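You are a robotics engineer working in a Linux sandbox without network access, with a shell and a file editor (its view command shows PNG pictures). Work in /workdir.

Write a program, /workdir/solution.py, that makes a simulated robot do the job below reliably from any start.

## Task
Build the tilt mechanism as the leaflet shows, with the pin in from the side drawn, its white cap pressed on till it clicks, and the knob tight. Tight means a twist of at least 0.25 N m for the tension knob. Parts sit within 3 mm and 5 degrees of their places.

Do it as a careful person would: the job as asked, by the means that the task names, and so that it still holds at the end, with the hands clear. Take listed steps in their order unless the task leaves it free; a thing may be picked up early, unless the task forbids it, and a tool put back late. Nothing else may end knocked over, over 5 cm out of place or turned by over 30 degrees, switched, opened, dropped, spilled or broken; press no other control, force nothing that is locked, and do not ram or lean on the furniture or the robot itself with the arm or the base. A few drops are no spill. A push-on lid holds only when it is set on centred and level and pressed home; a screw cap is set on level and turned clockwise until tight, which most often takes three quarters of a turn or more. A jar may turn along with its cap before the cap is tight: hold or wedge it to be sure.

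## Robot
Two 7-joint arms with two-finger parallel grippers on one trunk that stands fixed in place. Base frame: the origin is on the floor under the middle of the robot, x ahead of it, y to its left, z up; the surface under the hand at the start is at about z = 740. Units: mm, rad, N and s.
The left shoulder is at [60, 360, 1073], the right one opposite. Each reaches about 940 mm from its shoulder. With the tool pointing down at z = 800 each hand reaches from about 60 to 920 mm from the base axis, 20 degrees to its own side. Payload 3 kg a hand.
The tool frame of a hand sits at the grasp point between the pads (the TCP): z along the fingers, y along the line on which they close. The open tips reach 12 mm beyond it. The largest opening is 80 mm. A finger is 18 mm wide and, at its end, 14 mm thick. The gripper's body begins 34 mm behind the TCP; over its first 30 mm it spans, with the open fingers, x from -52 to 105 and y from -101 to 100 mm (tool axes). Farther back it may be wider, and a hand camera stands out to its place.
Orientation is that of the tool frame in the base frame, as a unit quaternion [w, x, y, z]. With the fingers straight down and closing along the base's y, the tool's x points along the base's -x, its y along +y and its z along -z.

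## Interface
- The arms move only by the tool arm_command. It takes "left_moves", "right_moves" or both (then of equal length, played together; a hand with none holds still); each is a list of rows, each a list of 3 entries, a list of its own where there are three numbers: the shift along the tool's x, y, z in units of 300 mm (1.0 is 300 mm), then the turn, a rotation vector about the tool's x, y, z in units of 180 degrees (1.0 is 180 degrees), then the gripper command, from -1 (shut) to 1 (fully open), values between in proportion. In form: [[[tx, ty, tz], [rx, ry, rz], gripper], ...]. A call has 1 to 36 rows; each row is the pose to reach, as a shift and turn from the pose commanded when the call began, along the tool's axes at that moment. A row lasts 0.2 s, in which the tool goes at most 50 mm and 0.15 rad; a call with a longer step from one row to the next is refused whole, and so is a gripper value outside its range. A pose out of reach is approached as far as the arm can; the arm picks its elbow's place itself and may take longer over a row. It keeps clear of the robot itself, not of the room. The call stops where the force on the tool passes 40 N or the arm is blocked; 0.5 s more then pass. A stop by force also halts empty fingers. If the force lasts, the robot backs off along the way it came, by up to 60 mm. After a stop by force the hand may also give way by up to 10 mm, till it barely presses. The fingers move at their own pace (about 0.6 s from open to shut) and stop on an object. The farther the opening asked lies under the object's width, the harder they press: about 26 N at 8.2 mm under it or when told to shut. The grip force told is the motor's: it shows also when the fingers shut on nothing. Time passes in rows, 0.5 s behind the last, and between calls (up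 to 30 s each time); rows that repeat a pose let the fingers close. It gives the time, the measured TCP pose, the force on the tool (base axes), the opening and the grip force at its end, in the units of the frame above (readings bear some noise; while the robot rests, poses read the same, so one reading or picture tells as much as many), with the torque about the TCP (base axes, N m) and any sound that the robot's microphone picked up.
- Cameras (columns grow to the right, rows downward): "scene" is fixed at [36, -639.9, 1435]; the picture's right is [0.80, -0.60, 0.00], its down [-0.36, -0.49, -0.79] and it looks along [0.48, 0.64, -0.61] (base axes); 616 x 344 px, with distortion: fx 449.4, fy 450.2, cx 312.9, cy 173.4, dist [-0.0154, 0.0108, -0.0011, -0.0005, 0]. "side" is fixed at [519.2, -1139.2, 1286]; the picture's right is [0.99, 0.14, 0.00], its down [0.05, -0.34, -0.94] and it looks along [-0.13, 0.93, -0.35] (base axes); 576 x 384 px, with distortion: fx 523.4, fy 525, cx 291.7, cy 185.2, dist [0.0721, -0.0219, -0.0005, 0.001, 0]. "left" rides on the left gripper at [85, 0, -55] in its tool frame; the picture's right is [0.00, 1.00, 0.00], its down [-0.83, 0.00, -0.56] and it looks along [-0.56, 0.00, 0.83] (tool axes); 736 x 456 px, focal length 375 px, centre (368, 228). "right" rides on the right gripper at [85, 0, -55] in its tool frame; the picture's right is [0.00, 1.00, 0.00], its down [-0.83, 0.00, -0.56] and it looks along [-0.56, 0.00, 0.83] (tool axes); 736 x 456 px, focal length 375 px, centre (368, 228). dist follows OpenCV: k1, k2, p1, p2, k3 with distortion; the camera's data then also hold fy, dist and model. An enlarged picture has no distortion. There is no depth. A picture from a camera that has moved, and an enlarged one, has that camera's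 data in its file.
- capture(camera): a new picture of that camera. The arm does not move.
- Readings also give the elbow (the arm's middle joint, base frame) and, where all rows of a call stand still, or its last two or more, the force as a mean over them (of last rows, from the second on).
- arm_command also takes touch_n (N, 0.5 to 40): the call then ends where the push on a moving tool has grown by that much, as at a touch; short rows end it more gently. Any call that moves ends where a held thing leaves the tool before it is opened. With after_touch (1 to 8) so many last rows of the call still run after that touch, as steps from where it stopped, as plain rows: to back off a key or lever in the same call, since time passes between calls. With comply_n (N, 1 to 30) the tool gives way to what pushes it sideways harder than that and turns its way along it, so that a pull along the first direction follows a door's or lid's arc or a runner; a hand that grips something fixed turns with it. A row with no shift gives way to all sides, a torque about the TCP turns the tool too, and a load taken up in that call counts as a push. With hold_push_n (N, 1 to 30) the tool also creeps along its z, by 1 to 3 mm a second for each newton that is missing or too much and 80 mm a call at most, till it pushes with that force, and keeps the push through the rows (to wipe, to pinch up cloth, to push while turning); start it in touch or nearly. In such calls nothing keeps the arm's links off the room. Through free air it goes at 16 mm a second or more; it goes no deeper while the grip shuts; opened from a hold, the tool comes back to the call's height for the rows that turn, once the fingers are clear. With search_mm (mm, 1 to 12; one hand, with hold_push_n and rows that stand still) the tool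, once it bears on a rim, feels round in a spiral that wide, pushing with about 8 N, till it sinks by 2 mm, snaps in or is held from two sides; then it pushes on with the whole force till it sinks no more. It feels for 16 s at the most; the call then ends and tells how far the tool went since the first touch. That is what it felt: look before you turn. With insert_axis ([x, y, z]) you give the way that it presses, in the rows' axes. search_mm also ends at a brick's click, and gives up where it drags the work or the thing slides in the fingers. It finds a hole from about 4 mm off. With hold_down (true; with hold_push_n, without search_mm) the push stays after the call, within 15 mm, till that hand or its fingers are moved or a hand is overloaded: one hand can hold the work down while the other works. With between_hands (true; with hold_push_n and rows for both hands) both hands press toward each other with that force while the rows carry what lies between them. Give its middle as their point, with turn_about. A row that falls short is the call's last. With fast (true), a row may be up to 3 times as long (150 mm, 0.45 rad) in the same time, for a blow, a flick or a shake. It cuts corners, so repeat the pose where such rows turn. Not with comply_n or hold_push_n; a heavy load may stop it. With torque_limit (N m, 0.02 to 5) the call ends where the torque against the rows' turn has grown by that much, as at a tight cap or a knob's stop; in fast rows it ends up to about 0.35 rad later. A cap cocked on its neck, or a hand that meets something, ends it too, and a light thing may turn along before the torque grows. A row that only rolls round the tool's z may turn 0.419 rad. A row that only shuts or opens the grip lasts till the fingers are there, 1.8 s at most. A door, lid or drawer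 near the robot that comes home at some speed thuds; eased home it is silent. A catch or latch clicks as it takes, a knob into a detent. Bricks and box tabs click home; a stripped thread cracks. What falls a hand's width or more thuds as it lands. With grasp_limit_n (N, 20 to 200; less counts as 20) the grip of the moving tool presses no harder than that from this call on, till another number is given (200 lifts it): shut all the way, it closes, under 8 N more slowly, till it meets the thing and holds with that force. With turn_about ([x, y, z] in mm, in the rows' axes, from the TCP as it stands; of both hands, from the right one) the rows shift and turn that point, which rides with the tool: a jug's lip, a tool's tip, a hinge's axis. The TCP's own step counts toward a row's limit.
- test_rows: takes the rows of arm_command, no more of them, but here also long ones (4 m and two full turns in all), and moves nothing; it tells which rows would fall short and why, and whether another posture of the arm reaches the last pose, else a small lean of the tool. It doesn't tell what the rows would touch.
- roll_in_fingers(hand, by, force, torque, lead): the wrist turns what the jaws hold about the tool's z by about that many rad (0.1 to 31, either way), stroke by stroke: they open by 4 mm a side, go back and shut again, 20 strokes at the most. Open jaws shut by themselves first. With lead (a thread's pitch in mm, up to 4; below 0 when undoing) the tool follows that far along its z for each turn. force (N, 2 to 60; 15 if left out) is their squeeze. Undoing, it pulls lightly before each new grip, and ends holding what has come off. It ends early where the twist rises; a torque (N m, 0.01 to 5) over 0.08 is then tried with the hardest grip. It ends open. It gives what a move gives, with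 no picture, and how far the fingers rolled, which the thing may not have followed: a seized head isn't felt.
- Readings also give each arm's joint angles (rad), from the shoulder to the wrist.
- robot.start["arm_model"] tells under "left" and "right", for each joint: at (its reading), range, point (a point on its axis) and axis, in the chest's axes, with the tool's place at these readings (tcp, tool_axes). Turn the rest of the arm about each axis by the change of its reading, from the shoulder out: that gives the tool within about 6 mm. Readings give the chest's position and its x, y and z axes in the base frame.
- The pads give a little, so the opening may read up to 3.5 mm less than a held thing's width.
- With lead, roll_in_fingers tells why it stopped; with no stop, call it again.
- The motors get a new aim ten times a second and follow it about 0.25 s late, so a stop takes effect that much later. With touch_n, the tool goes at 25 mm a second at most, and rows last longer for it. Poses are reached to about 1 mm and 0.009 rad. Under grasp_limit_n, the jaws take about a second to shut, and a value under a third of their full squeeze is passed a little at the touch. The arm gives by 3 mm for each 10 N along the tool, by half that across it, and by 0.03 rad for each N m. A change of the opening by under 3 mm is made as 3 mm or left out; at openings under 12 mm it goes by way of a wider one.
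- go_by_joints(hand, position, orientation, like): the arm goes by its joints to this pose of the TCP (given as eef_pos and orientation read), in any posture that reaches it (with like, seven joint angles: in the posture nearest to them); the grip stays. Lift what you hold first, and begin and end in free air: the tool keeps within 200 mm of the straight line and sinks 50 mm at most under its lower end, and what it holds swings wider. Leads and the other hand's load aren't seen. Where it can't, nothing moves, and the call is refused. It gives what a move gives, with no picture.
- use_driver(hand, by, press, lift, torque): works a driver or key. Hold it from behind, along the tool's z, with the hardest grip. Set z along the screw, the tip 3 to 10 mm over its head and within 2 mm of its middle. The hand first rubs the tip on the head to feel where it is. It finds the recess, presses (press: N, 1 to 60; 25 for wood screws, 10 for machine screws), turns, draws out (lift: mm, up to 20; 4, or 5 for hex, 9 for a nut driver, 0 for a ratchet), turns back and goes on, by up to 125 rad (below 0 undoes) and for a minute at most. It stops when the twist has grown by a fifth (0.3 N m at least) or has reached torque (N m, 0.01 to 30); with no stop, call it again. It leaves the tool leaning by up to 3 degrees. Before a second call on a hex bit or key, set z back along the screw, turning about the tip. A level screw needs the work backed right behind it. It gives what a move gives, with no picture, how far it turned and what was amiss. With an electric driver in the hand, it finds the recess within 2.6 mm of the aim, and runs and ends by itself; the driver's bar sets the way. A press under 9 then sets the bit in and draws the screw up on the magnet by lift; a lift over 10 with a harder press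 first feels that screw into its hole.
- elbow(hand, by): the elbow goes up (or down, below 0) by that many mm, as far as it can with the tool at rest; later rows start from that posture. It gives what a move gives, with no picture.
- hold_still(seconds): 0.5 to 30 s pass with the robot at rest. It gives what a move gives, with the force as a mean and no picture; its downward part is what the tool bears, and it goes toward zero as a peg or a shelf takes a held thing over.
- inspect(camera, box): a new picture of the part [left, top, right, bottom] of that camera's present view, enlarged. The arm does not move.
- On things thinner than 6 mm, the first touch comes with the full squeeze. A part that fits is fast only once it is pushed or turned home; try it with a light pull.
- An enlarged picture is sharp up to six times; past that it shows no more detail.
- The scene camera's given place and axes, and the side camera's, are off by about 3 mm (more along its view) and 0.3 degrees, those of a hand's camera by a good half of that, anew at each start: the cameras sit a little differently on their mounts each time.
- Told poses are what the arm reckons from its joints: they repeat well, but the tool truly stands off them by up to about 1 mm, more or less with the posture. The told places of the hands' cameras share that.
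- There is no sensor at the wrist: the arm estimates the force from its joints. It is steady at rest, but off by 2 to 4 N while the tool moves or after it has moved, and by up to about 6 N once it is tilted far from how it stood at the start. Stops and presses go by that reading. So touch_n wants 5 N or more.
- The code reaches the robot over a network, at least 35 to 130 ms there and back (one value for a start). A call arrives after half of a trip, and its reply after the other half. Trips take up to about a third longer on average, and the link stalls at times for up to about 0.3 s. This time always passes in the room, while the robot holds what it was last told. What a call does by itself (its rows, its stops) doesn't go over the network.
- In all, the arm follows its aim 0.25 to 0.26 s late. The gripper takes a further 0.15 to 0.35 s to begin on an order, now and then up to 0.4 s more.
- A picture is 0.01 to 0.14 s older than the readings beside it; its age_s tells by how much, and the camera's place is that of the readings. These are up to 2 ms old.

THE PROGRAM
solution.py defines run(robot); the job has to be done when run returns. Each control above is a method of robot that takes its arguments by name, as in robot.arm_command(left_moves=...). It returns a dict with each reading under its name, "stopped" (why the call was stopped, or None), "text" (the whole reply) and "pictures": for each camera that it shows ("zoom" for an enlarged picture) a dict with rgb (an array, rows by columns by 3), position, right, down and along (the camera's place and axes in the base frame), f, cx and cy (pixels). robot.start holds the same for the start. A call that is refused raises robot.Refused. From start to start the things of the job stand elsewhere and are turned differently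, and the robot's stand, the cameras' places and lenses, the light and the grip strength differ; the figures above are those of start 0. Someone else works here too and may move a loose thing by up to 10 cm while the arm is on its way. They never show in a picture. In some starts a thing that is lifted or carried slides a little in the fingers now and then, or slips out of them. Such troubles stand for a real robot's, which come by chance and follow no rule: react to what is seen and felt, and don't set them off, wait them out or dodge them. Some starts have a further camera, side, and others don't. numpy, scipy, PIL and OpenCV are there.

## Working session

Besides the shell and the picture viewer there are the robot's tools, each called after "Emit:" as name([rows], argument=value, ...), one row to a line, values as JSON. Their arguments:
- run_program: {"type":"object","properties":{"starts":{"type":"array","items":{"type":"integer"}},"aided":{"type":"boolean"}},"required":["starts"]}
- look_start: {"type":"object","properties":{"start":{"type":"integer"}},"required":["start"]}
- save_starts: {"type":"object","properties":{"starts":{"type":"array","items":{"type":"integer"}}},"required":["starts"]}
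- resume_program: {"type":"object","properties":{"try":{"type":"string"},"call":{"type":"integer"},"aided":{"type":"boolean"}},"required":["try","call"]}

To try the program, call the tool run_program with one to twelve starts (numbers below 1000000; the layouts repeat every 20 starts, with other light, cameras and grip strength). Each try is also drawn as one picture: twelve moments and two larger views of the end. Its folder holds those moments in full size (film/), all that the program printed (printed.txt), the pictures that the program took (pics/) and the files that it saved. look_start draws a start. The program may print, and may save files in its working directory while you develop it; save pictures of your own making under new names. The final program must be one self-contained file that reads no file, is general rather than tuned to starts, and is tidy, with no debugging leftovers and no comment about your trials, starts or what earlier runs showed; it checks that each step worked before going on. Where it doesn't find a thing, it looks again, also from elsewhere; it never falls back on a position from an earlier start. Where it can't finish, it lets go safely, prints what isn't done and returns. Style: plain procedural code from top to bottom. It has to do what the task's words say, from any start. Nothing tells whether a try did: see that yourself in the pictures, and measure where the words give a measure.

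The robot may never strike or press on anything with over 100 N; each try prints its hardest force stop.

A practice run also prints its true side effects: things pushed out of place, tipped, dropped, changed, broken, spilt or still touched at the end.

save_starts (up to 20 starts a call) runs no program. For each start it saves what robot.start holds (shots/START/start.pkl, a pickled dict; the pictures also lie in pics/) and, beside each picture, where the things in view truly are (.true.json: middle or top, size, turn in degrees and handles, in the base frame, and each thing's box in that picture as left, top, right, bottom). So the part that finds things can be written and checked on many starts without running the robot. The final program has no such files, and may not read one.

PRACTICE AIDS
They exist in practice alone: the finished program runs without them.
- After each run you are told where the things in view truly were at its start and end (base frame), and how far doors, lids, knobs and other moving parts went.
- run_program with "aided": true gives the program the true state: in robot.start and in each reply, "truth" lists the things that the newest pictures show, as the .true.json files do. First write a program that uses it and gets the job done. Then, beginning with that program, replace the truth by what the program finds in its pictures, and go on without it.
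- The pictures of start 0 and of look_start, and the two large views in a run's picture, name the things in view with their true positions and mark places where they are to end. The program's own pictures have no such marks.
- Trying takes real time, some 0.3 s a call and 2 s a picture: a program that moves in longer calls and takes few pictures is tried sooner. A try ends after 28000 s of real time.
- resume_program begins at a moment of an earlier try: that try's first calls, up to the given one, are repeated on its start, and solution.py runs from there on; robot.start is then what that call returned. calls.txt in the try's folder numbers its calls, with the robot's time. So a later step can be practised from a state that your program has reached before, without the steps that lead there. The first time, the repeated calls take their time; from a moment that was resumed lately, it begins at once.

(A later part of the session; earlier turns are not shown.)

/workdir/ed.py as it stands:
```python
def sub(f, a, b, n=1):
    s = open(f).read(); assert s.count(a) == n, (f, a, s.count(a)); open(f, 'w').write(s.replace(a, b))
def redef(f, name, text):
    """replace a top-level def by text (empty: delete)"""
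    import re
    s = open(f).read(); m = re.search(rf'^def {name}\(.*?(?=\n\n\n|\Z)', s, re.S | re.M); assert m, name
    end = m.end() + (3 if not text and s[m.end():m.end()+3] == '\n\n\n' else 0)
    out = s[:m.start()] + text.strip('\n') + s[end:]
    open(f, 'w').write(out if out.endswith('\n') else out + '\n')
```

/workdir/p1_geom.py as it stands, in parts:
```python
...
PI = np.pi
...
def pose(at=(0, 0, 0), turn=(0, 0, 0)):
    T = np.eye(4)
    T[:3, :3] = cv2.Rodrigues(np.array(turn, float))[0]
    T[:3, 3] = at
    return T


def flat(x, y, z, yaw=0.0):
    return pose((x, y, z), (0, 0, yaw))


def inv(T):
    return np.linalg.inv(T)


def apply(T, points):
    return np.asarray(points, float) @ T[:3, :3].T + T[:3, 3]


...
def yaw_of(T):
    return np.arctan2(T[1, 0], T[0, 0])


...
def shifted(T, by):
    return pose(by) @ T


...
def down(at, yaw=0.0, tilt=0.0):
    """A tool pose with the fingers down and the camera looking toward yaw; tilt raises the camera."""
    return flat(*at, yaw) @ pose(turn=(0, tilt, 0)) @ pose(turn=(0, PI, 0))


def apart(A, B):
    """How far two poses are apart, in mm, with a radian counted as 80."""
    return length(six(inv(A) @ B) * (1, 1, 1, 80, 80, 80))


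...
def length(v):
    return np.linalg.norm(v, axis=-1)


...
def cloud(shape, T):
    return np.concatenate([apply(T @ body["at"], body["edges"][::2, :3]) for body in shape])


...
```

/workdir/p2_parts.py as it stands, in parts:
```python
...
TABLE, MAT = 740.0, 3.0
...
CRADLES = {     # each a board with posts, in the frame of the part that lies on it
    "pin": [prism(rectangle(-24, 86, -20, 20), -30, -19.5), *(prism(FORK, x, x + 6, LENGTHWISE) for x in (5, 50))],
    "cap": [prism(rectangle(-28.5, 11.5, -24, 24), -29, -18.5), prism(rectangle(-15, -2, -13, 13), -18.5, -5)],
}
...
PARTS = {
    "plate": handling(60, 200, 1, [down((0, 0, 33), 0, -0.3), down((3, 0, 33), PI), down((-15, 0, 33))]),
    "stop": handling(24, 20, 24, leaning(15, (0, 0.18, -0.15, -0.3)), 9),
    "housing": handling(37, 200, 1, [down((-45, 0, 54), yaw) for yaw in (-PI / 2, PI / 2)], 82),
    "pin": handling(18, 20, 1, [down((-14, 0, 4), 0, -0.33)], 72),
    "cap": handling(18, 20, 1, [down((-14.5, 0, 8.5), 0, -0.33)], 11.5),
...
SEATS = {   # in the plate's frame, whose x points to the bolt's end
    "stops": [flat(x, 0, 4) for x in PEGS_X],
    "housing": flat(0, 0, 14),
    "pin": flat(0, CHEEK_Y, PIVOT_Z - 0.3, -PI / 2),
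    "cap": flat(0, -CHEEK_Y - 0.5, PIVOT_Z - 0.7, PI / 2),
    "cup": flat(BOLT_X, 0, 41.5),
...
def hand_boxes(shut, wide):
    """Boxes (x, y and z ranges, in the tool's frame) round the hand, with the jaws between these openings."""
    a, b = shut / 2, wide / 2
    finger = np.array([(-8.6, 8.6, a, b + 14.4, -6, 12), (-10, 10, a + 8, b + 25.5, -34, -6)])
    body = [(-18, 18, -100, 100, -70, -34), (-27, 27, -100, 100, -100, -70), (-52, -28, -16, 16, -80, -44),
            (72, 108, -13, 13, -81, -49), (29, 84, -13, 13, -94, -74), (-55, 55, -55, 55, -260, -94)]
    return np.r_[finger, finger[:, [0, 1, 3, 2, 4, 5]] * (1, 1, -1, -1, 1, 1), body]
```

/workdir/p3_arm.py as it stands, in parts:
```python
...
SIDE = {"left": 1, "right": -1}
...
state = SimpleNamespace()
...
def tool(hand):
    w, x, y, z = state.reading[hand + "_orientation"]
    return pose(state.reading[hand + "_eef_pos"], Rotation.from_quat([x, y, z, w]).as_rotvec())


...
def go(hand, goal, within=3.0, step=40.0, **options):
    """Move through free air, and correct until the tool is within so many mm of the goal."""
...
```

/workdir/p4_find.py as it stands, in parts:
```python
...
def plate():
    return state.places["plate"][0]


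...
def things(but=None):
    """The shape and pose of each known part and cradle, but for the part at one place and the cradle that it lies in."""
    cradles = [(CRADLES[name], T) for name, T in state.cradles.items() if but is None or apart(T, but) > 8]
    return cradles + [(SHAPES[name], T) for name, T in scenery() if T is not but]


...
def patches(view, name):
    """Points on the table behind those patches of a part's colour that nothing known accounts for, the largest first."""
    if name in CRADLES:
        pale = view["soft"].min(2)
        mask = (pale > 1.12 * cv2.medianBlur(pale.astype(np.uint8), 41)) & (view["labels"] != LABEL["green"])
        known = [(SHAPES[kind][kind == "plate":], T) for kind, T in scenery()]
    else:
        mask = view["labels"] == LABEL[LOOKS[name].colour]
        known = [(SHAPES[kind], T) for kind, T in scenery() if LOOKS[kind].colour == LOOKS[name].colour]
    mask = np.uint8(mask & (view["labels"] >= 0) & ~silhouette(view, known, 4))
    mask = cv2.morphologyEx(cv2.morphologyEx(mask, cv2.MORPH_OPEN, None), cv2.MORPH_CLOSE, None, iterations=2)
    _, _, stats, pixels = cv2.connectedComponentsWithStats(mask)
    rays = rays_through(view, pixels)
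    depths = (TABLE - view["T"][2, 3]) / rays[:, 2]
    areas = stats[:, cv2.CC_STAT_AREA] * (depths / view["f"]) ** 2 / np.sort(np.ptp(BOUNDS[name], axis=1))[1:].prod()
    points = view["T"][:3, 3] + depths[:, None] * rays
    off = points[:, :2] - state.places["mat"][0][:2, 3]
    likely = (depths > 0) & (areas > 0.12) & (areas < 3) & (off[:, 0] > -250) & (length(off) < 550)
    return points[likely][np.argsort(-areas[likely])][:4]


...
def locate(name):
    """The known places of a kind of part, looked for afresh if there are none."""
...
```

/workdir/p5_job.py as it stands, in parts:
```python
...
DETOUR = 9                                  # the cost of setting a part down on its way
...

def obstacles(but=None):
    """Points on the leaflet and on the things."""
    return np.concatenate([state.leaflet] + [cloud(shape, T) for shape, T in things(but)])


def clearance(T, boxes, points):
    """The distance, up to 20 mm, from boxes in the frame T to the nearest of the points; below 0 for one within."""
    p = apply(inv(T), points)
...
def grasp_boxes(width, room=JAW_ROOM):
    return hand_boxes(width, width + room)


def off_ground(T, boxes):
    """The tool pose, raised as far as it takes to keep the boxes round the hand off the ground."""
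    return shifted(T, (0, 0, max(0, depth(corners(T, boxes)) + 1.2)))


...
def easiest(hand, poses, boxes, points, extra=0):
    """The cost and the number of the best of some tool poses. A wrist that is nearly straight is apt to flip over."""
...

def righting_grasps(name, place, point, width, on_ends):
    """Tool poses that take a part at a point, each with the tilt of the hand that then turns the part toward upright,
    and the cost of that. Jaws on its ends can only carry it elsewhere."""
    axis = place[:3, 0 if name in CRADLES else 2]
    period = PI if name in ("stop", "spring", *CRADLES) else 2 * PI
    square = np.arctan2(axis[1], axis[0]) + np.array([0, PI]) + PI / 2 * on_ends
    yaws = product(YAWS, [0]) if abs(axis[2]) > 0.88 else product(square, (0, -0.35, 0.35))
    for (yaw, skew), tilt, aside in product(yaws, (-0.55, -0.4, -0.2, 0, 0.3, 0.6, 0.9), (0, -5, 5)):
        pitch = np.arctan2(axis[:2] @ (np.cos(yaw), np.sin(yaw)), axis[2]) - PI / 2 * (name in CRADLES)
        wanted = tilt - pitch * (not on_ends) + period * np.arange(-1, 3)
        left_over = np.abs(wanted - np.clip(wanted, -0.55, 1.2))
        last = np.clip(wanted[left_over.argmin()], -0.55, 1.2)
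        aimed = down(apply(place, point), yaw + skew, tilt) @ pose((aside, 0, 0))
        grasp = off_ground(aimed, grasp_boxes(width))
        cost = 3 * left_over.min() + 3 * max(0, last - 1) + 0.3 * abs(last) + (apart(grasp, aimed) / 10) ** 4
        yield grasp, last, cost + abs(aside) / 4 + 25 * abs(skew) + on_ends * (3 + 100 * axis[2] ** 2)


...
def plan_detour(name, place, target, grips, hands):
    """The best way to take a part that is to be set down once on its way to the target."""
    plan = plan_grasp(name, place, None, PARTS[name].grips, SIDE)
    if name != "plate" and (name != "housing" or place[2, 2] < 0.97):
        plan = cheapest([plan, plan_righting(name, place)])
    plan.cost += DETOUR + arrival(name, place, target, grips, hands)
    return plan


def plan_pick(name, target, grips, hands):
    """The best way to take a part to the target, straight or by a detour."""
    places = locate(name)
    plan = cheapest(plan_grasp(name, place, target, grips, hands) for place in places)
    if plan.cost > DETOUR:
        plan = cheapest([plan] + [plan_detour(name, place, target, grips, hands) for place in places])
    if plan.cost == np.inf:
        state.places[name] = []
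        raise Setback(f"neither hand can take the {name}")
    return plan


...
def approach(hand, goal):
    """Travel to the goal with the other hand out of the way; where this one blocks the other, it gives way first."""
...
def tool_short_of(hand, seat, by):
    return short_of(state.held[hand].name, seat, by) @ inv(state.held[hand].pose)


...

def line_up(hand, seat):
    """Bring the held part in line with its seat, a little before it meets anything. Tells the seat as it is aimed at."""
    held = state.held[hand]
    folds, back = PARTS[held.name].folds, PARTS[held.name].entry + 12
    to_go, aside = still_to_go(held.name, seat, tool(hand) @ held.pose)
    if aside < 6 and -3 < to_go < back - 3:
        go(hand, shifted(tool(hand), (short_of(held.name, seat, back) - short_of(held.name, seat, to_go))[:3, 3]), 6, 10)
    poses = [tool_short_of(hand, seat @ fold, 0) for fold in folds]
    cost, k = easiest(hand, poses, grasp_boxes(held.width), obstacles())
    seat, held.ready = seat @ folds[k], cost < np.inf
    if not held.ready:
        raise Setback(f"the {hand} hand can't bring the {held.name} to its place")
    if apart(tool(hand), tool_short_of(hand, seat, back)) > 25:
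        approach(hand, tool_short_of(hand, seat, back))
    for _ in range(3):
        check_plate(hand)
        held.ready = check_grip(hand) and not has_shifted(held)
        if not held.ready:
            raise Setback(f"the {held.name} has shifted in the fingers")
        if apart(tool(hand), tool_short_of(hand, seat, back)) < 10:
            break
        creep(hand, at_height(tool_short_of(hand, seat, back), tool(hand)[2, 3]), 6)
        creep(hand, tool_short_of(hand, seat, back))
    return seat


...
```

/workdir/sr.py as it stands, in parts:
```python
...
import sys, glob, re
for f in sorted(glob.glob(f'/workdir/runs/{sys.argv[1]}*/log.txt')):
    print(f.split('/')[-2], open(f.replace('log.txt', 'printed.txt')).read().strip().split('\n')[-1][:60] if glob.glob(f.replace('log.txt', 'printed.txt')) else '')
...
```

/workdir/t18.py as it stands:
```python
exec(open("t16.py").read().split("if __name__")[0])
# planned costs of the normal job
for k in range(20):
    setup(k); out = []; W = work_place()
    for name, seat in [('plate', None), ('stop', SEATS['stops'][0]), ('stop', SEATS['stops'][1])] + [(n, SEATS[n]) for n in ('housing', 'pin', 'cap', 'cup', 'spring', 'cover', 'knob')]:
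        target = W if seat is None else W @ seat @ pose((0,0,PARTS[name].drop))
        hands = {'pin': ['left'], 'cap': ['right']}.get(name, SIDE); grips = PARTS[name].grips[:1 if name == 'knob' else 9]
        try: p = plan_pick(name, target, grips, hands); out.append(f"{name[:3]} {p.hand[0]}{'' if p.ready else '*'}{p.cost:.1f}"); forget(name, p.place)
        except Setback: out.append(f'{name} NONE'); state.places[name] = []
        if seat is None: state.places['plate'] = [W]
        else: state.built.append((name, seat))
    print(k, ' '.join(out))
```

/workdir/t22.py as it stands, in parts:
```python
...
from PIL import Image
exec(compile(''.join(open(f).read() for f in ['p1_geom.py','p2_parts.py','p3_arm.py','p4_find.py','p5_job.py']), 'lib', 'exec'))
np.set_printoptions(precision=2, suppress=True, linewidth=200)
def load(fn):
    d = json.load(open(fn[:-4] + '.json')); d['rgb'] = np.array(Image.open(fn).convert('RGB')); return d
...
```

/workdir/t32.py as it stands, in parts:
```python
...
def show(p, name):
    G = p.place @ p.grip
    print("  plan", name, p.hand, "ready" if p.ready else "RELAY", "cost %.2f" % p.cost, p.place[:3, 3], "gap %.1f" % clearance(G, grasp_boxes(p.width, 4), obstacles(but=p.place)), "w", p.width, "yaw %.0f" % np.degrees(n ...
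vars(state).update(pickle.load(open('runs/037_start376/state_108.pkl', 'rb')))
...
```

View /tmp/m.png

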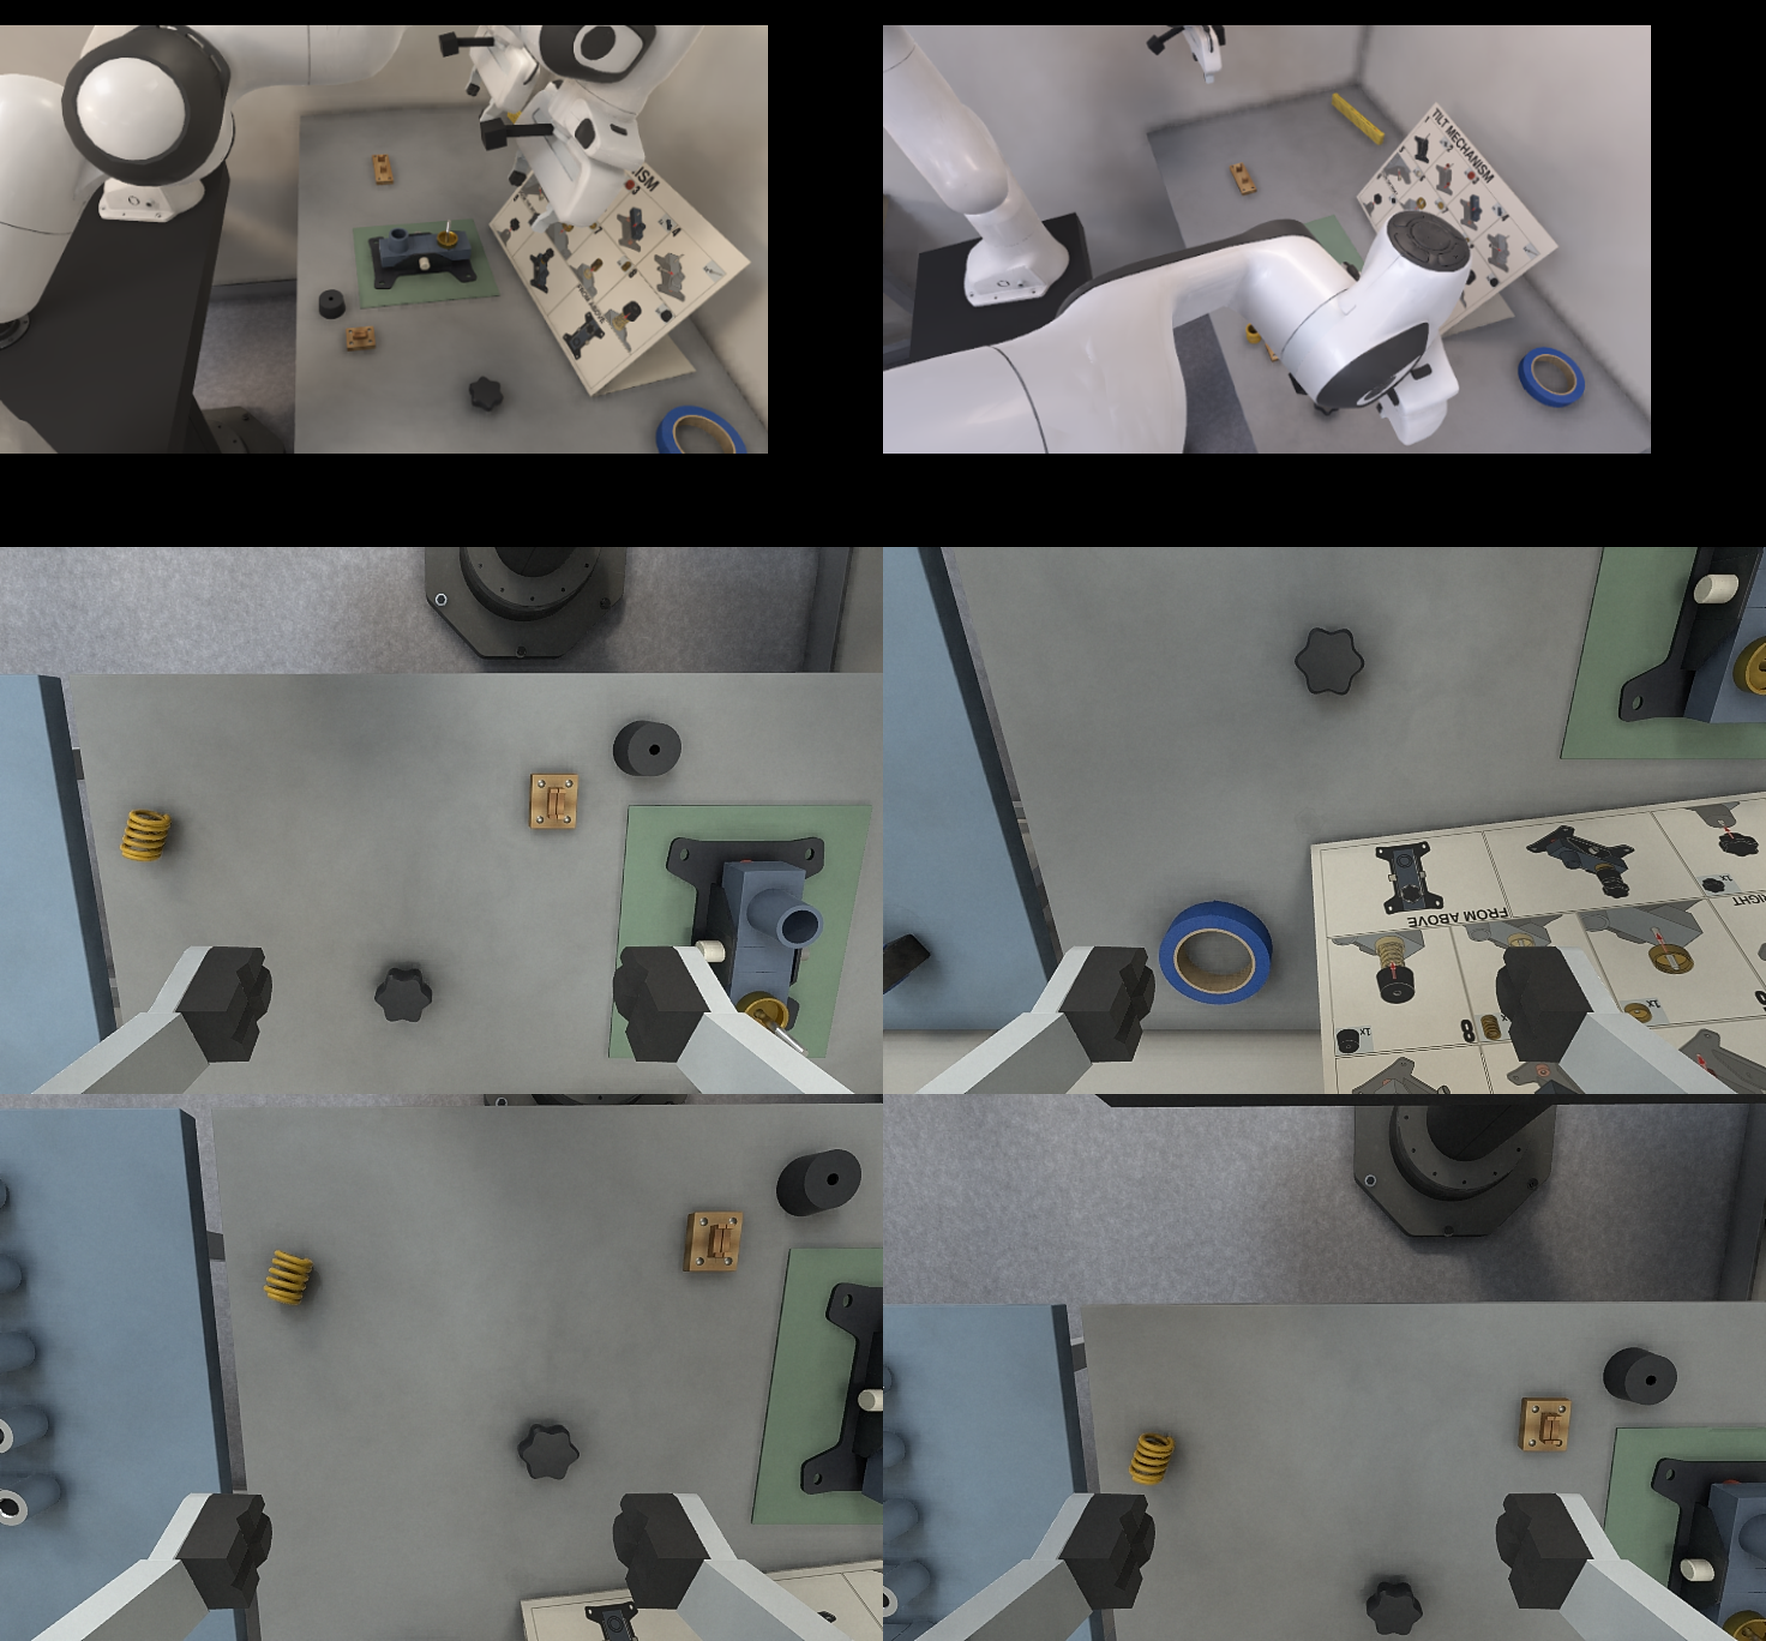

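```bash
cd /workdir && cat > /tmp/e4.py <<'EOF'
import sys; sys.path.insert(0, '/workdir')
from ed import *
f = 'p5_job.py'
sub('p4_find.py', """    off = points[:, :2] - state.places["mat"][0][:2, 3]
    likely = (depths > 0) & (areas > 0.12) & (areas < 3) & (off[:, 0] > -250) & (length(off) < 550)
""", """    on_table = (np.abs(points[:, :2] - state.places["mat"][0][:2, 3] - (20, 0)) < (270, 610)).all(1)
    likely = on_table & (depths > 0) & (areas > 0.12) & (areas < 3)
""")
redef(f, 'obstacles', '''
def obstacles(but=None):
    """Points on the leaflet and on the things, and under those that stand high, since a hand comes down past them."""
    points = np.concatenate([cloud(shape, T) for shape, T in things(but)] + [np.zeros((0, 3))])
    high = points[points[:, 2] > TABLE + 60][::2]
    return np.concatenate([state.leaflet, points] + [high - (0, 0, by) for by in range(10, 60, 10)])
''')
redef(f, 'righting_grasps', '''
def jaw_yaws(name, place, axis, on_ends):
    """The yaws at which the jaws can close on a part whose axis is given, each with a skew that may be added."""
    if abs(axis[2]) < 0.88:
        return product(np.arctan2(axis[1], axis[0]) + np.array([0, PI]) + PI / 2 * on_ends, (0, -0.35, 0.35))
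    return product(yaw_of(place) + np.array([-PI / 2, PI / 2]) if name == "housing" else np.arange(24) * PI / 12, [0])


def righting_grasps(name, place, point, width, on_ends):
    """Tool poses that take a part at a point, each with the tilt of the hand that then turns the part toward upright,
    and the cost of that. Jaws on its ends can only carry it elsewhere."""
    axis = place[:3, 0 if name in CRADLES else 2]
    period = PI if name in ("stop", "spring", *CRADLES) else 2 * PI
    tilts, offsets = (-0.55, -0.4, -0.2, 0, 0.3, 0.6, 0.9), list(product((0, -5, 5), [0], (0, -7)))
    for (yaw, skew), tilt, offset in product(jaw_yaws(name, place, axis, on_ends), tilts, offsets):
        pitch = np.arctan2(axis[:2] @ (np.cos(yaw), np.sin(yaw)), axis[2]) - PI / 2 * (name in CRADLES)
        wanted = tilt - pitch * (not on_ends) + period * np.arange(-1, 3)
        left_over = np.abs(wanted - np.clip(wanted, -0.55, 1.2))
        last = np.clip(wanted[left_over.argmin()], -0.55, 1.2)
        aimed = down(apply(place, point), yaw + skew, tilt)
        grasp = off_ground(aimed @ pose(offset), grasp_boxes(width))
        cost = 3 * left_over.min() + 3 * max(0, last - 1) + 0.3 * abs(last) + (apart(grasp, aimed) / 10) ** 4
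        yield grasp, last, cost + length(offset) / 4 + 25 * abs(skew) + on_ends * (3 + 100 * axis[2] ** 2)
''')
sub(f, """    if name != "plate" and (name != "housing" or place[2, 2] < 0.97):
""", """    if name != "plate":
""")
sub(f, """    \"\"\"The best way to take a part to the target, straight or by a detour.\"\"\"
    places = locate(name)
""", """    \"\"\"The best way to take a part to the target, straight or by a detour. One that lies in the way there goes first.\"\"\"
    places = [T for T in locate(name) if length((T - target)[:2, 3]) < 45] or locate(name)
""")
sub(f, """    if apart(tool(hand), tool_short_of(hand, seat, back)) > 25:
        approach(hand, tool_short_of(hand, seat, back))
""", """    if held.name == "stop" and aside > 100:
        go_round(hand, tool_short_of(hand, seat, back), seat)
    if apart(tool(hand), tool_short_of(hand, seat, back)) > 25:
        approach(hand, tool_short_of(hand, seat, back))
""")
sub(f, '''def line_up(hand, seat):''', '''def go_round(hand, goal, seat):
    """Come up beside a peg, so that nothing is carried over the gap between the cheeks, where the fingers can't go."""
    end, side = np.sign(seat[0, 3]), np.sign(apply(inv(plate()), tool(hand)[:3, 3])[1])
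    beside = shifted(goal, plate()[:3, :2] @ (15 * end, 85 * side) + (0, 0, 10))
    if easiest(hand, [beside], grasp_boxes(0, 0), state.leaflet)[0] < DETOUR:
        approach(hand, beside)


def line_up(hand, seat):''')
sub('p2_parts.py', "(-10, 10, a + 8, b + 25.5, -34, -6)])", "(-10, 10, a + 8, b + 20, -14, -6),\n                       (-10, 10, a + 11, b + 25.5, -34, -14)])")
EOF
python /tmp/e4.py; grep -n YAWS p*.py; cat >> t32.py <<'EOF'
for x in ([48.45, -30.65, 24.65, 67.22, 70.64, -66.88], [49.37, -30.99, 23.48, 66.68, 70.05, -67.25]):
    state.places['cup'] = [plate() @ pose(x[:3], np.radians(x[3:]))]
    t0 = time.time(); show(plan_pick('cup', plate() @ SEATS['cup'] @ pose((0, 0, 9)), PARTS['cup'].grips, SIDE), 'cup'); print(time.time() - t0)
vars(state).update(pickle.load(open('runs/037_start376/state_108.pkl', 'rb')))
for xy in ((21, -9), (20, 7), (-12, 12), (0, 0), (-30, 5), (35, 14), (62, 14), (86, 14), (60, -20)):
    state.places['stop'] = [plate() @ flat(*xy, 4)]
    t0 = time.time(); p = plan_pick('stop', plate() @ SEATS['stops'][0], PARTS['stop'].grips, SIDE); print(xy, end=''); show(p, 'stop')
print(time.time() - t0)
state.places['stop'] = []; state.places['housing'] = [flat(806, 213, 740, np.radians(113)) @ pose((-6, 0, 0))]
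show(plan_pick('housing', plate() @ SEATS['housing'], PARTS['housing'].grips, SIDE), 'housing')
EOF
python t32.py; python t18.py
```

```text
p5_job.py:8:YAWS = np.array([0, 1, -1, 2, -2, 3, -3, 4, -4, 5, -5, 6]) * PI / 6
p5_job.py:165:        for yaw in YAWS:
[648.13 -28.45 743.28]
16.152933289434426
  plan stop right ready cost 18.03 [ 497.4 -148.4  740. ] gap 20.0 w 24 yaw 150 tilt -0.30 last None
  plan stop right RELAY cost 25.46 [ 497.4 -148.4  740. ] gap 20.0 w 24 yaw 75 tilt -0.00 last None
4.001480725078254
  plan stop left ready cost 22.85 [725.3   0.5 747. ] gap 1.9 w 24 yaw 45 tilt 0.18 last None
  plan stop left RELAY cost 24.47 [725.3   0.5 747. ] gap 1.9 w 24 yaw 45 tilt 0.18 last None
  plan cup left RELAY cost 36.22 [618.76  80.85 760.34] gap 0.9 w 40 yaw -91 tilt 0.90 last -0.1579715353927268
1.1014447212219238
  plan cup right RELAY cost 16.48 [619.74  92.71 767.69] gap 2.0 w 40 yaw 93 tilt -0.40 last 1.1727031864278818
1.134497880935669
  plan cup left RELAY cost 18.24 [620.66  92.38 766.52] gap 2.0 w 40 yaw -87 tilt 0.30 last -0.55
1.145256757736206
(21, -9)  plan stop left RELAY cost 26.20 [669.14 -37.42 747.28] gap 1.9 w 24 yaw -105 tilt 0.30 last 0.3
(20, 7)  plan stop right RELAY cost 26.18 [668.12 -21.42 747.28] gap 1.9 w 24 yaw 105 tilt 0.30 last 0.3
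(-12, 12)  plan stop right ready cost 26.50 [636.11 -16.46 747.28] gap -0.4 w 24 yaw 15 tilt 0.18 last None
(0, 0)  plan stop right RELAY cost 23.70 [648.13 -28.45 747.28] gap 1.7 w 24 yaw 75 tilt -0.30 last None
(-30, 5)  plan stop right RELAY cost 17.40 [618.12 -23.49 747.28] gap 2.4 w 24 yaw 75 tilt -0.30 last None
(35, 14)  plan stop right RELAY cost 19.58 [683.11 -14.4  747.28] gap 2.2 w 24 yaw 105 tilt 0.30 last 0.3
(62, 14)  plan stop right RELAY cost 19.88 [710.11 -14.37 747.28] gap 2.1 w 24 yaw 105 tilt 0.30 last 0.3
(86, 14)  plan stop right ready cost 7.86 [734.11 -14.34 747.28] gap 3.8 w 24 yaw 75 tilt 0.18 last None
(60, -20)  plan stop left RELAY cost 18.50 [708.16 -48.37 747.28] gap 2.5 w 24 yaw -120 tilt 0.30 last 0.3
2.8350651264190674
  plan housing left RELAY cost 12.30 [808.34 207.48 740.  ] gap 20.0 w 37 yaw 23 tilt -0.55 last -0.55
0 pla r2.2 sto l4.5 sto l3.6 hou l*11.4 pin l4.2 cap r5.7 cup r3.4 spr r1.0 cov r1.7 kno r0.9
1 pla r1.5 sto l3.0 sto l3.5 hou l2.9 pin l2.9 cap r4.1 cup r3.8 spr r1.6 cov r2.1 kno r1.4
2 pla l2.5 sto l4.8 sto l3.7 hou l3.2 pin l3.0 cap r3.0 cup r3.9 spr r1.7 cov r2.7 kno r2.1
3 pla r1.5 sto l5.0 sto l3.6 hou l3.2 pin l2.9 cap r3.6 cup r3.8 spr r1.7 cov r2.3 kno r1.3
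4 pla r1.9 sto l4.5 sto l3.5 hou l2.6 pin l2.9 cap r3.6 cup r4.2 spr r1.6 cov r2.4 kno r1.4
5 pla l2.6 sto l4.9 sto l3.4 hou l3.0 pin l2.9 cap r3.7 cup r3.8 spr l1.5 cov r2.6 kno r1.5
6 pla r2.1 sto l4.6 sto l4.1 hou l2.3 pin l3.9 cap r5.4 cup r3.4 spr l1.6 cov r1.7 kno r0.9
7 pla l2.3 sto l4.7 sto l3.7 hou l2.6 pin l3.0 cap r3.1 cup r4.7 spr r1.7 cov r3.3 kno r1.8
8 pla l1.9 sto l5.5 sto l3.9 hou l2.8 pin l2.9 cap r3.6 cup r3.7 spr r1.4 cov r3.6 kno r1.3
9 pla r1.8 sto l4.5 sto l3.5 hou l2.4 pin l2.9 cap r4.1 cup r4.1 spr r1.5 cov l1.8 kno r1.4
10 pla l2.1 sto l4.7 sto l3.6 hou l2.9 pin l3.0 cap r3.2 cup l4.6 spr l1.4 cov r2.8 kno l1.1
11 pla r1.9 sto l4.3 sto l3.4 hou l3.2 pin l4.1 cap r5.7 cup r3.4 spr r1.2 cov l1.6 kno r0.9
12 pla r2.1 sto l4.6 sto l3.5 hou l2.3 pin l2.9 cap r3.6 cup r4.5 spr r1.4 cov r2.6 kno r1.3
13 pla l1.5 sto r5.3 sto l3.6 hou l2.6 pin l2.8 cap r3.5 cup r3.7 spr r1.2 cov r1.9 kno r1.3
14 pla l1.6 sto l4.9 sto l3.6 hou l2.6 pin l2.8 cap r3.6 cup r3.7 spr r1.4 cov r2.5 kno r1.2
15 pla r2.2 sto l4.7 sto l3.6 hou l2.3 pin l2.7 cap r4.0 cup r3.5 spr r1.2 cov r1.9 kno r1.0
16 pla l1.9 sto r5.4 sto l4.3 hou l3.2 pin l2.9 cap r2.9 cup r3.6 spr r1.3 cov r3.1 kno r1.9
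17 pla l2.0 sto l4.6 sto l3.7 hou l2.4 pin l2.8 cap r3.5 cup r3.7 spr r1.9 cov r1.9 kno l1.2
18 pla l2.2 sto l4.4 sto l3.8 hou l2.6 pin l2.9 cap r3.6 cup r3.9 spr l1.1 cov r2.5 kno r1.3
19 pla l2.1 sto l5.0 sto l4.0 hou l3.2 pin l3.0 cap r3.6 cup r3.9 spr r1.6 cov r2.5 kno r1.6
```

```bash
cd /workdir && cat > /tmp/e5.py <<'EOF'
import sys; sys.path.insert(0, '/workdir')
from ed import *
f = 'p5_job.py'
redef(f, 'obstacles', '''
def obstacles(but=None):
    """Points on the leaflet, on the things, and under their tops, since a hand has to come down past those."""
    points = np.concatenate([cloud(shape, T) for shape, T in things(but)] + [np.zeros((0, 3))])
    under = [points[points[:, 2] > TABLE + 20 + by][::2] - (0, 0, by) for by in range(12, 72, 12)]
    return np.concatenate([state.leaflet, points, *under])
''')
EOF
python /tmp/e5.py; python t32.py | tail -13; time python t18.py | head -8;  cat > inject.txt <<'EOF'
stop*5 housing*2 stop=5
stop*5 housing*2 stop=5
stop*5 housing*2 stop=5
stop*5 housing*2 stop=5
stop*5 housing*2 stop=5
stop*5 housing*2 stop=5
EOF
./build.sh debug.py inject.py stress.py
```

```text
  plan cup left RELAY cost 18.96 [620.66  92.38 766.52] gap 2.0 w 40 yaw -87 tilt 0.30 last -0.55
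1.1268255710601807
(21, -9)  plan stop left RELAY cost 27.70 [669.14 -37.42 747.28] gap 1.3 w 24 yaw -105 tilt 0.30 last 0.3
(20, 7)  plan stop right RELAY cost 28.04 [668.12 -21.42 747.28] gap 1.2 w 24 yaw 105 tilt 0.30 last 0.3
(-12, 12)  plan stop left RELAY cost 29.46 [636.11 -16.46 747.28] gap 1.2 w 24 yaw -105 tilt 0.30 last 0.3
(0, 0)  plan stop right RELAY cost 23.70 [648.13 -28.45 747.28] gap 1.7 w 24 yaw 75 tilt -0.30 last None
(-30, 5)  plan stop right RELAY cost 17.40 [618.12 -23.49 747.28] gap 2.4 w 24 yaw 75 tilt -0.30 last None
(35, 14)  plan stop right RELAY cost 19.67 [683.11 -14.4  747.28] gap 2.0 w 24 yaw 105 tilt 0.30 last 0.3
(62, 14)  plan stop right RELAY cost 21.16 [710.11 -14.37 747.28] gap 2.5 w 24 yaw 120 tilt 0.30 last 0.3
(86, 14)  plan stop right ready cost 7.86 [734.11 -14.34 747.28] gap 3.8 w 24 yaw 75 tilt 0.18 last None
(60, -20)  plan stop left RELAY cost 18.50 [708.16 -48.37 747.28] gap 2.5 w 24 yaw -120 tilt 0.30 last 0.3
2.9184317588806152
  plan housing left RELAY cost 12.30 [808.34 207.48 740.  ] gap 20.0 w 37 yaw 23 tilt -0.55 last -0.55
0 pla r2.2 sto l4.5 sto l3.6 hou l*11.4 pin l5.1 cap r6.3 cup r3.4 spr r1.0 cov r1.7 kno r0.9
1 pla r1.5 sto l3.0 sto l3.5 hou l2.9 pin l3.8 cap r4.7 cup r3.8 spr r1.6 cov r2.1 kno r1.4
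2 pla l2.5 sto l4.8 sto l3.7 hou l3.2 pin l4.0 cap r3.6 cup r3.9 spr r1.7 cov r2.7 kno r2.1
3 pla r1.5 sto l5.0 sto l3.6 hou l3.2 pin l3.9 cap r4.2 cup r3.8 spr r1.7 cov r2.3 kno r1.3
4 pla r1.9 sto l4.5 sto l3.5 hou l2.6 pin l3.9 cap r4.2 cup r4.2 spr r1.6 cov r2.4 kno r1.4
5 pla l2.6 sto l4.9 sto l3.4 hou l3.0 pin l3.8 cap r4.3 cup r3.8 spr l1.5 cov r2.6 kno r1.5
6 pla r2.1 sto l4.6 sto l4.1 hou l2.3 pin l4.9 cap r6.1 cup r3.4 spr l1.6 cov r1.7 kno r0.9
7 pla l2.3 sto l4.7 sto l3.7 hou l2.6 pin l4.0 cap r3.7 cup r4.7 spr r1.7 cov r3.3 kno r1.8
1937 solution.py
real	0m35.874s
user	0m36.000s
sys	0m0.058s
```

Emit:
run_program(starts=[361,367,371,376,364,378])

```text
start 361: the program ran to its end; ended at 431 s after 328 calls; force stops 0; side effects: none; picture: runs/039_start361/film.png
truly, at the start (base frame, mm): seat plate middle [518.0, 115.0, 791.0], turned 14.0 degrees; rubber stop middle [432.0, 471.0, 745.0], turned -79.0 degrees; rubber stop middle [460.0, 373.0, 745.0], turned -99.0 degrees; rocker housing middle [688.0, 368.0, 770.0], turned 28.0 degrees; pivot pin middle [544.0, 402.0, 770.0], turned 0.0 degrees; spring cup middle [529.0, -71.0, 745.0], turned -143.0 degrees; tilt spring middle [402.0, -84.0, 760.0], turned 25.0 degrees; spring cover middle [540.0, -257.0, 753.0], turned 57.0 degrees; pin cap middle [457.0, -90.0, 769.0], turned 180.0 degrees; tension knob middle [631.0, -118.0, 754.0], turned -170.0 degrees; leaflet middle [870.0, -1.0, 873.0], turned -90.0 degrees
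truly, at the end (base frame, mm): seat plate middle [589.0, 91.0, 791.0], turned -90.0 degrees; rubber stop middle [668.0, 90.0, 752.0], turned -31.0 degrees; rubber stop middle [523.0, 92.0, 752.0], turned -34.0 degrees; rocker housing middle [596.0, 92.0, 787.0], turned -90.0 degrees; pivot pin middle [544.0, 402.0, 770.0], turned 0.0 degrees; spring cup middle [529.0, -71.0, 745.0], turned -143.0 degrees; tilt spring middle [402.0, -84.0, 760.0], turned 25.0 degrees; spring cover middle [540.0, -257.0, 753.0], turned 57.0 degrees; pin cap middle [457.0, -90.0, 769.0], turned 180.0 degrees; tension knob middle [631.0, -118.0, 754.0], turned -170.0 degrees
INJECT stop*5 housing*2 stop=5
the housing: the housing has slipped out of the fingers
The tilt mechanism is built.

start 367: the program ran to its end; ended at 433 s after 334 calls; force stops 0; side effects: none; picture: runs/039_start367/film.png
truly, at the start (base frame, mm): seat plate middle [707.0, 149.0, 791.0], turned 75.0 degrees; rubber stop middle [704.0, 441.0, 745.0], turned -51.0 degrees; rubber stop middle [487.0, 124.0, 745.0], turned -116.0 degrees; rocker housing middle [543.0, 406.0, 770.0], turned 32.0 degrees; pivot pin middle [644.0, 452.0, 770.0], turned 0.0 degrees; spring cup middle [630.0, -291.0, 745.0], turned -117.0 degrees; tilt spring middle [568.0, -117.0, 760.0], turned -108.0 degrees; spring cover middle [774.0, -59.0, 753.0], turned -67.0 degrees; pin cap middle [557.0, -40.0, 769.0], turned 180.0 degrees; tension knob middle [677.0, -128.0, 754.0], turned 69.0 degrees
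truly, at the end (base frame, mm): seat plate middle [625.0, 86.0, 791.0], turned -90.0 degrees; rubber stop middle [559.0, 87.0, 752.0], turned -97.0 degrees; rubber stop middle [705.0, 86.0, 752.0], turned -136.0 degrees; rocker housing middle [631.0, 86.0, 787.0], turned -90.0 degrees; pivot pin middle [644.0, 452.0, 770.0], turned 0.0 degrees; spring cup middle [630.0, -291.0, 745.0], turned -117.0 degrees; tilt spring middle [568.0, -117.0, 760.0], turned -108.0 degrees; spring cover middle [774.0, -59.0, 753.0], turned -67.0 degrees; pin cap middle [557.0, -40.0, 769.0], turned 180.0 degrees; tension knob middle [677.0, -128.0, 754.0], turned 69.0 degrees
INJECT stop*5 housing*2 stop=5
the housing: the housing has shifted in the fingers
the housing: the housing has slipped out of the fingers
The tilt mechanism is built.

start 371: the program ran to its end; ended at 405 s after 333 calls; force stops 0; side effects: none; picture: runs/039_start371/film.png
truly, at the start (base frame, mm): seat plate middle [470.0, 71.0, 791.0], turned 173.0 degrees; rubber stop middle [392.0, 242.0, 745.0], turned -30.0 degrees; rubber stop middle [580.0, 250.0, 745.0], turned 60.0 degrees; rocker housing middle [521.0, 332.0, 770.0], turned 179.0 degrees; pivot pin middle [444.0, 352.0, 770.0], turned 0.0 degrees; spring cup middle [491.0, -358.0, 745.0], turned -104.0 degrees; tilt spring middle [663.0, -323.0, 760.0], turned -157.0 degrees; spring cover middle [330.0, -59.0, 753.0], turned 133.0 degrees; pin cap middle [357.0, -140.0, 769.0], turned 180.0 degrees; tension knob middle [485.0, -206.0, 754.0], turned -140.0 degrees; leaflet middle [739.0, 57.0, 873.0], turned -88.0 degrees
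truly, at the end (base frame, mm): seat plate middle [489.0, 41.0, 791.0], turned -90.0 degrees; rubber stop middle [423.0, 40.0, 752.0], turned -61.0 degrees; rubber stop middle [568.0, 41.0, 752.0], turned -173.0 degrees; rocker housing middle [496.0, 40.0, 787.0], turned -90.0 degrees; pivot pin middle [444.0, 352.0, 770.0], turned 0.0 degrees; spring cup middle [491.0, -358.0, 745.0], turned -104.0 degrees; tilt spring middle [663.0, -323.0, 760.0], turned -157.0 degrees; spring cover middle [330.0, -59.0, 753.0], turned 133.0 degrees; pin cap middle [357.0, -140.0, 769.0], turned 180.0 degrees; tension knob middle [485.0, -206.0, 754.0], turned -140.0 degrees; masking tape middle [825.0, -390.0, 752.0], turned -90.0 degrees; folding rule middle [845.0, 460.0, 757.0], turned -80.0 degrees
INJECT stop*5 housing*2 stop=5
the first rubber stop: the stop is not under the hand
The tilt mechanism is built.

start 376: the program ran to its end; ended at 558 s after 411 calls; force stops 0; side effects: none; picture: runs/039_start376/film.png
truly, at the start (base frame, mm): seat plate middle [640.0, -104.0, 791.0], turned 172.0 degrees; rubber stop middle [518.0, -62.0, 745.0], turned -173.0 degrees; rubber stop middle [726.0, 79.0, 745.0], turned -10.0 degrees; rocker housing middle [737.0, 198.0, 770.0], turned 13.0 degrees; pivot pin middle [644.0, 252.0, 770.0], turned 0.0 degrees; spring cup middle [612.0, -351.0, 745.0], turned 90.0 degrees; tilt spring middle [496.0, -360.0, 760.0], turned 141.0 degrees; spring cover middle [849.0, -379.0, 753.0], turned -69.0 degrees; pin cap middle [557.0, -240.0, 769.0], turned 180.0 degrees; tension knob middle [793.0, -224.0, 754.0], turned 159.0 degrees
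truly, at the end (base frame, mm): seat plate middle [649.0, -29.0, 791.0], turned -90.0 degrees; rubber stop middle [583.0, -29.0, 752.0], turned -147.0 degrees; rubber stop middle [729.0, -28.0, 752.0], turned -104.0 degrees; rocker housing middle [655.0, -28.0, 787.0], turned -90.0 degrees; pivot pin middle [644.0, 252.0, 770.0], turned 0.0 degrees; spring cup middle [612.0, -351.0, 745.0], turned 90.0 degrees; tilt spring middle [496.0, -360.0, 760.0], turned 141.0 degrees; spring cover middle [849.0, -379.0, 753.0], turned -69.0 degrees; pin cap middle [557.0, -240.0, 769.0], turned 180.0 degrees; tension knob middle [793.0, -224.0, 754.0], turned 159.0 degrees
INJECT stop*5 housing*2 stop=5
The tilt mechanism is built.

start 364: the program ran to its end; ended at 366 s after 297 calls; force stops 0; side effects: none; picture: runs/039_start364/film.png
truly, at the start (base frame, mm): seat plate middle [545.0, 152.0, 791.0], turned -54.0 degrees; rubber stop middle [552.0, 304.0, 745.0], turned 141.0 degrees; rubber stop middle [467.0, 323.0, 745.0], turned -180.0 degrees; rocker housing middle [724.0, 412.0, 770.0], turned -38.0 degrees; pivot pin middle [595.0, 452.0, 770.0], turned 0.0 degrees; spring cup middle [699.0, -73.0, 745.0], turned -109.0 degrees; tilt spring middle [595.0, -104.0, 760.0], turned 123.0 degrees; spring cover middle [723.0, -178.0, 753.0], turned 172.0 degrees; pin cap middle [507.0, -40.0, 769.0], turned 180.0 degrees; tension knob middle [548.0, -256.0, 754.0], turned -159.0 degrees
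truly, at the end (base frame, mm): seat plate middle [591.0, 96.0, 791.0], turned -90.0 degrees; rubber stop middle [525.0, 97.0, 752.0], turned 129.0 degrees; rubber stop middle [671.0, 96.0, 752.0], turned -40.0 degrees; rocker housing middle [596.0, 96.0, 787.0], turned -90.0 degrees; pivot pin middle [595.0, 452.0, 770.0], turned 0.0 degrees; spring cup middle [699.0, -73.0, 745.0], turned -109.0 degrees; tilt spring middle [595.0, -104.0, 760.0], turned 123.0 degrees; spring cover middle [723.0, -178.0, 753.0], turned 172.0 degrees; pin cap middle [507.0, -40.0, 769.0], turned 180.0 degrees; tension knob middle [548.0, -256.0, 754.0], turned -159.0 degrees
INJECT stop*5 housing*2 stop=5
the housing: the housing is not under the hand
The tilt mechanism is built.

start 378: the program ran to its end; ended at 403 s after 333 calls; force stops 0; side effects: none; picture: runs/039_start378/film.png
truly, at the start (base frame, mm): seat plate middle [635.0, 117.0, 791.0], turned 90.0 degrees; rubber stop middle [614.0, -2.0, 745.0], turned 148.0 degrees; rubber stop middle [650.0, 344.0, 745.0], turned 145.0 degrees; rocker housing middle [743.0, 402.0, 770.0], turned -9.0 degrees; pivot pin middle [595.0, 452.0, 770.0], turned 0.0 degrees; spring cup middle [643.0, -133.0, 745.0], turned 148.0 degrees; tilt spring middle [466.0, 6.0, 760.0], turned -159.0 degrees; spring cover middle [746.0, -159.0, 753.0], turned -75.0 degrees; pin cap middle [507.0, -40.0, 769.0], turned 180.0 degrees; tension knob middle [546.0, -174.0, 754.0], turned -85.0 degrees
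truly, at the end (base frame, mm): seat plate middle [574.0, 123.0, 791.0], turned -90.0 degrees; rubber stop middle [509.0, 123.0, 752.0], turned -177.0 degrees; rubber stop middle [653.0, 123.0, 752.0], turned 94.0 degrees; rocker housing middle [580.0, 123.0, 787.0], turned -90.0 degrees; pivot pin middle [595.0, 452.0, 770.0], turned 0.0 degrees; spring cup middle [643.0, -133.0, 745.0], turned 148.0 degrees; tilt spring middle [466.0, 6.0, 760.0], turned -159.0 degrees; spring cover middle [746.0, -159.0, 753.0], turned -75.0 degrees; pin cap middle [507.0, -40.0, 769.0], turned 180.0 degrees; tension knob middle [546.0, -174.0, 754.0], turned -85.0 degrees
INJECT stop*5 housing*2 stop=5
placing the plate: the plate has slipped out of the fingers
the first rubber stop: the stop has slipped out of the fingers
the first rubber stop: the stop is not under the hand
the first rubber stop: the stop has slipped out of the fingers
the first rubber stop: the stop is not in its seat
The tilt mechanism is built.
```

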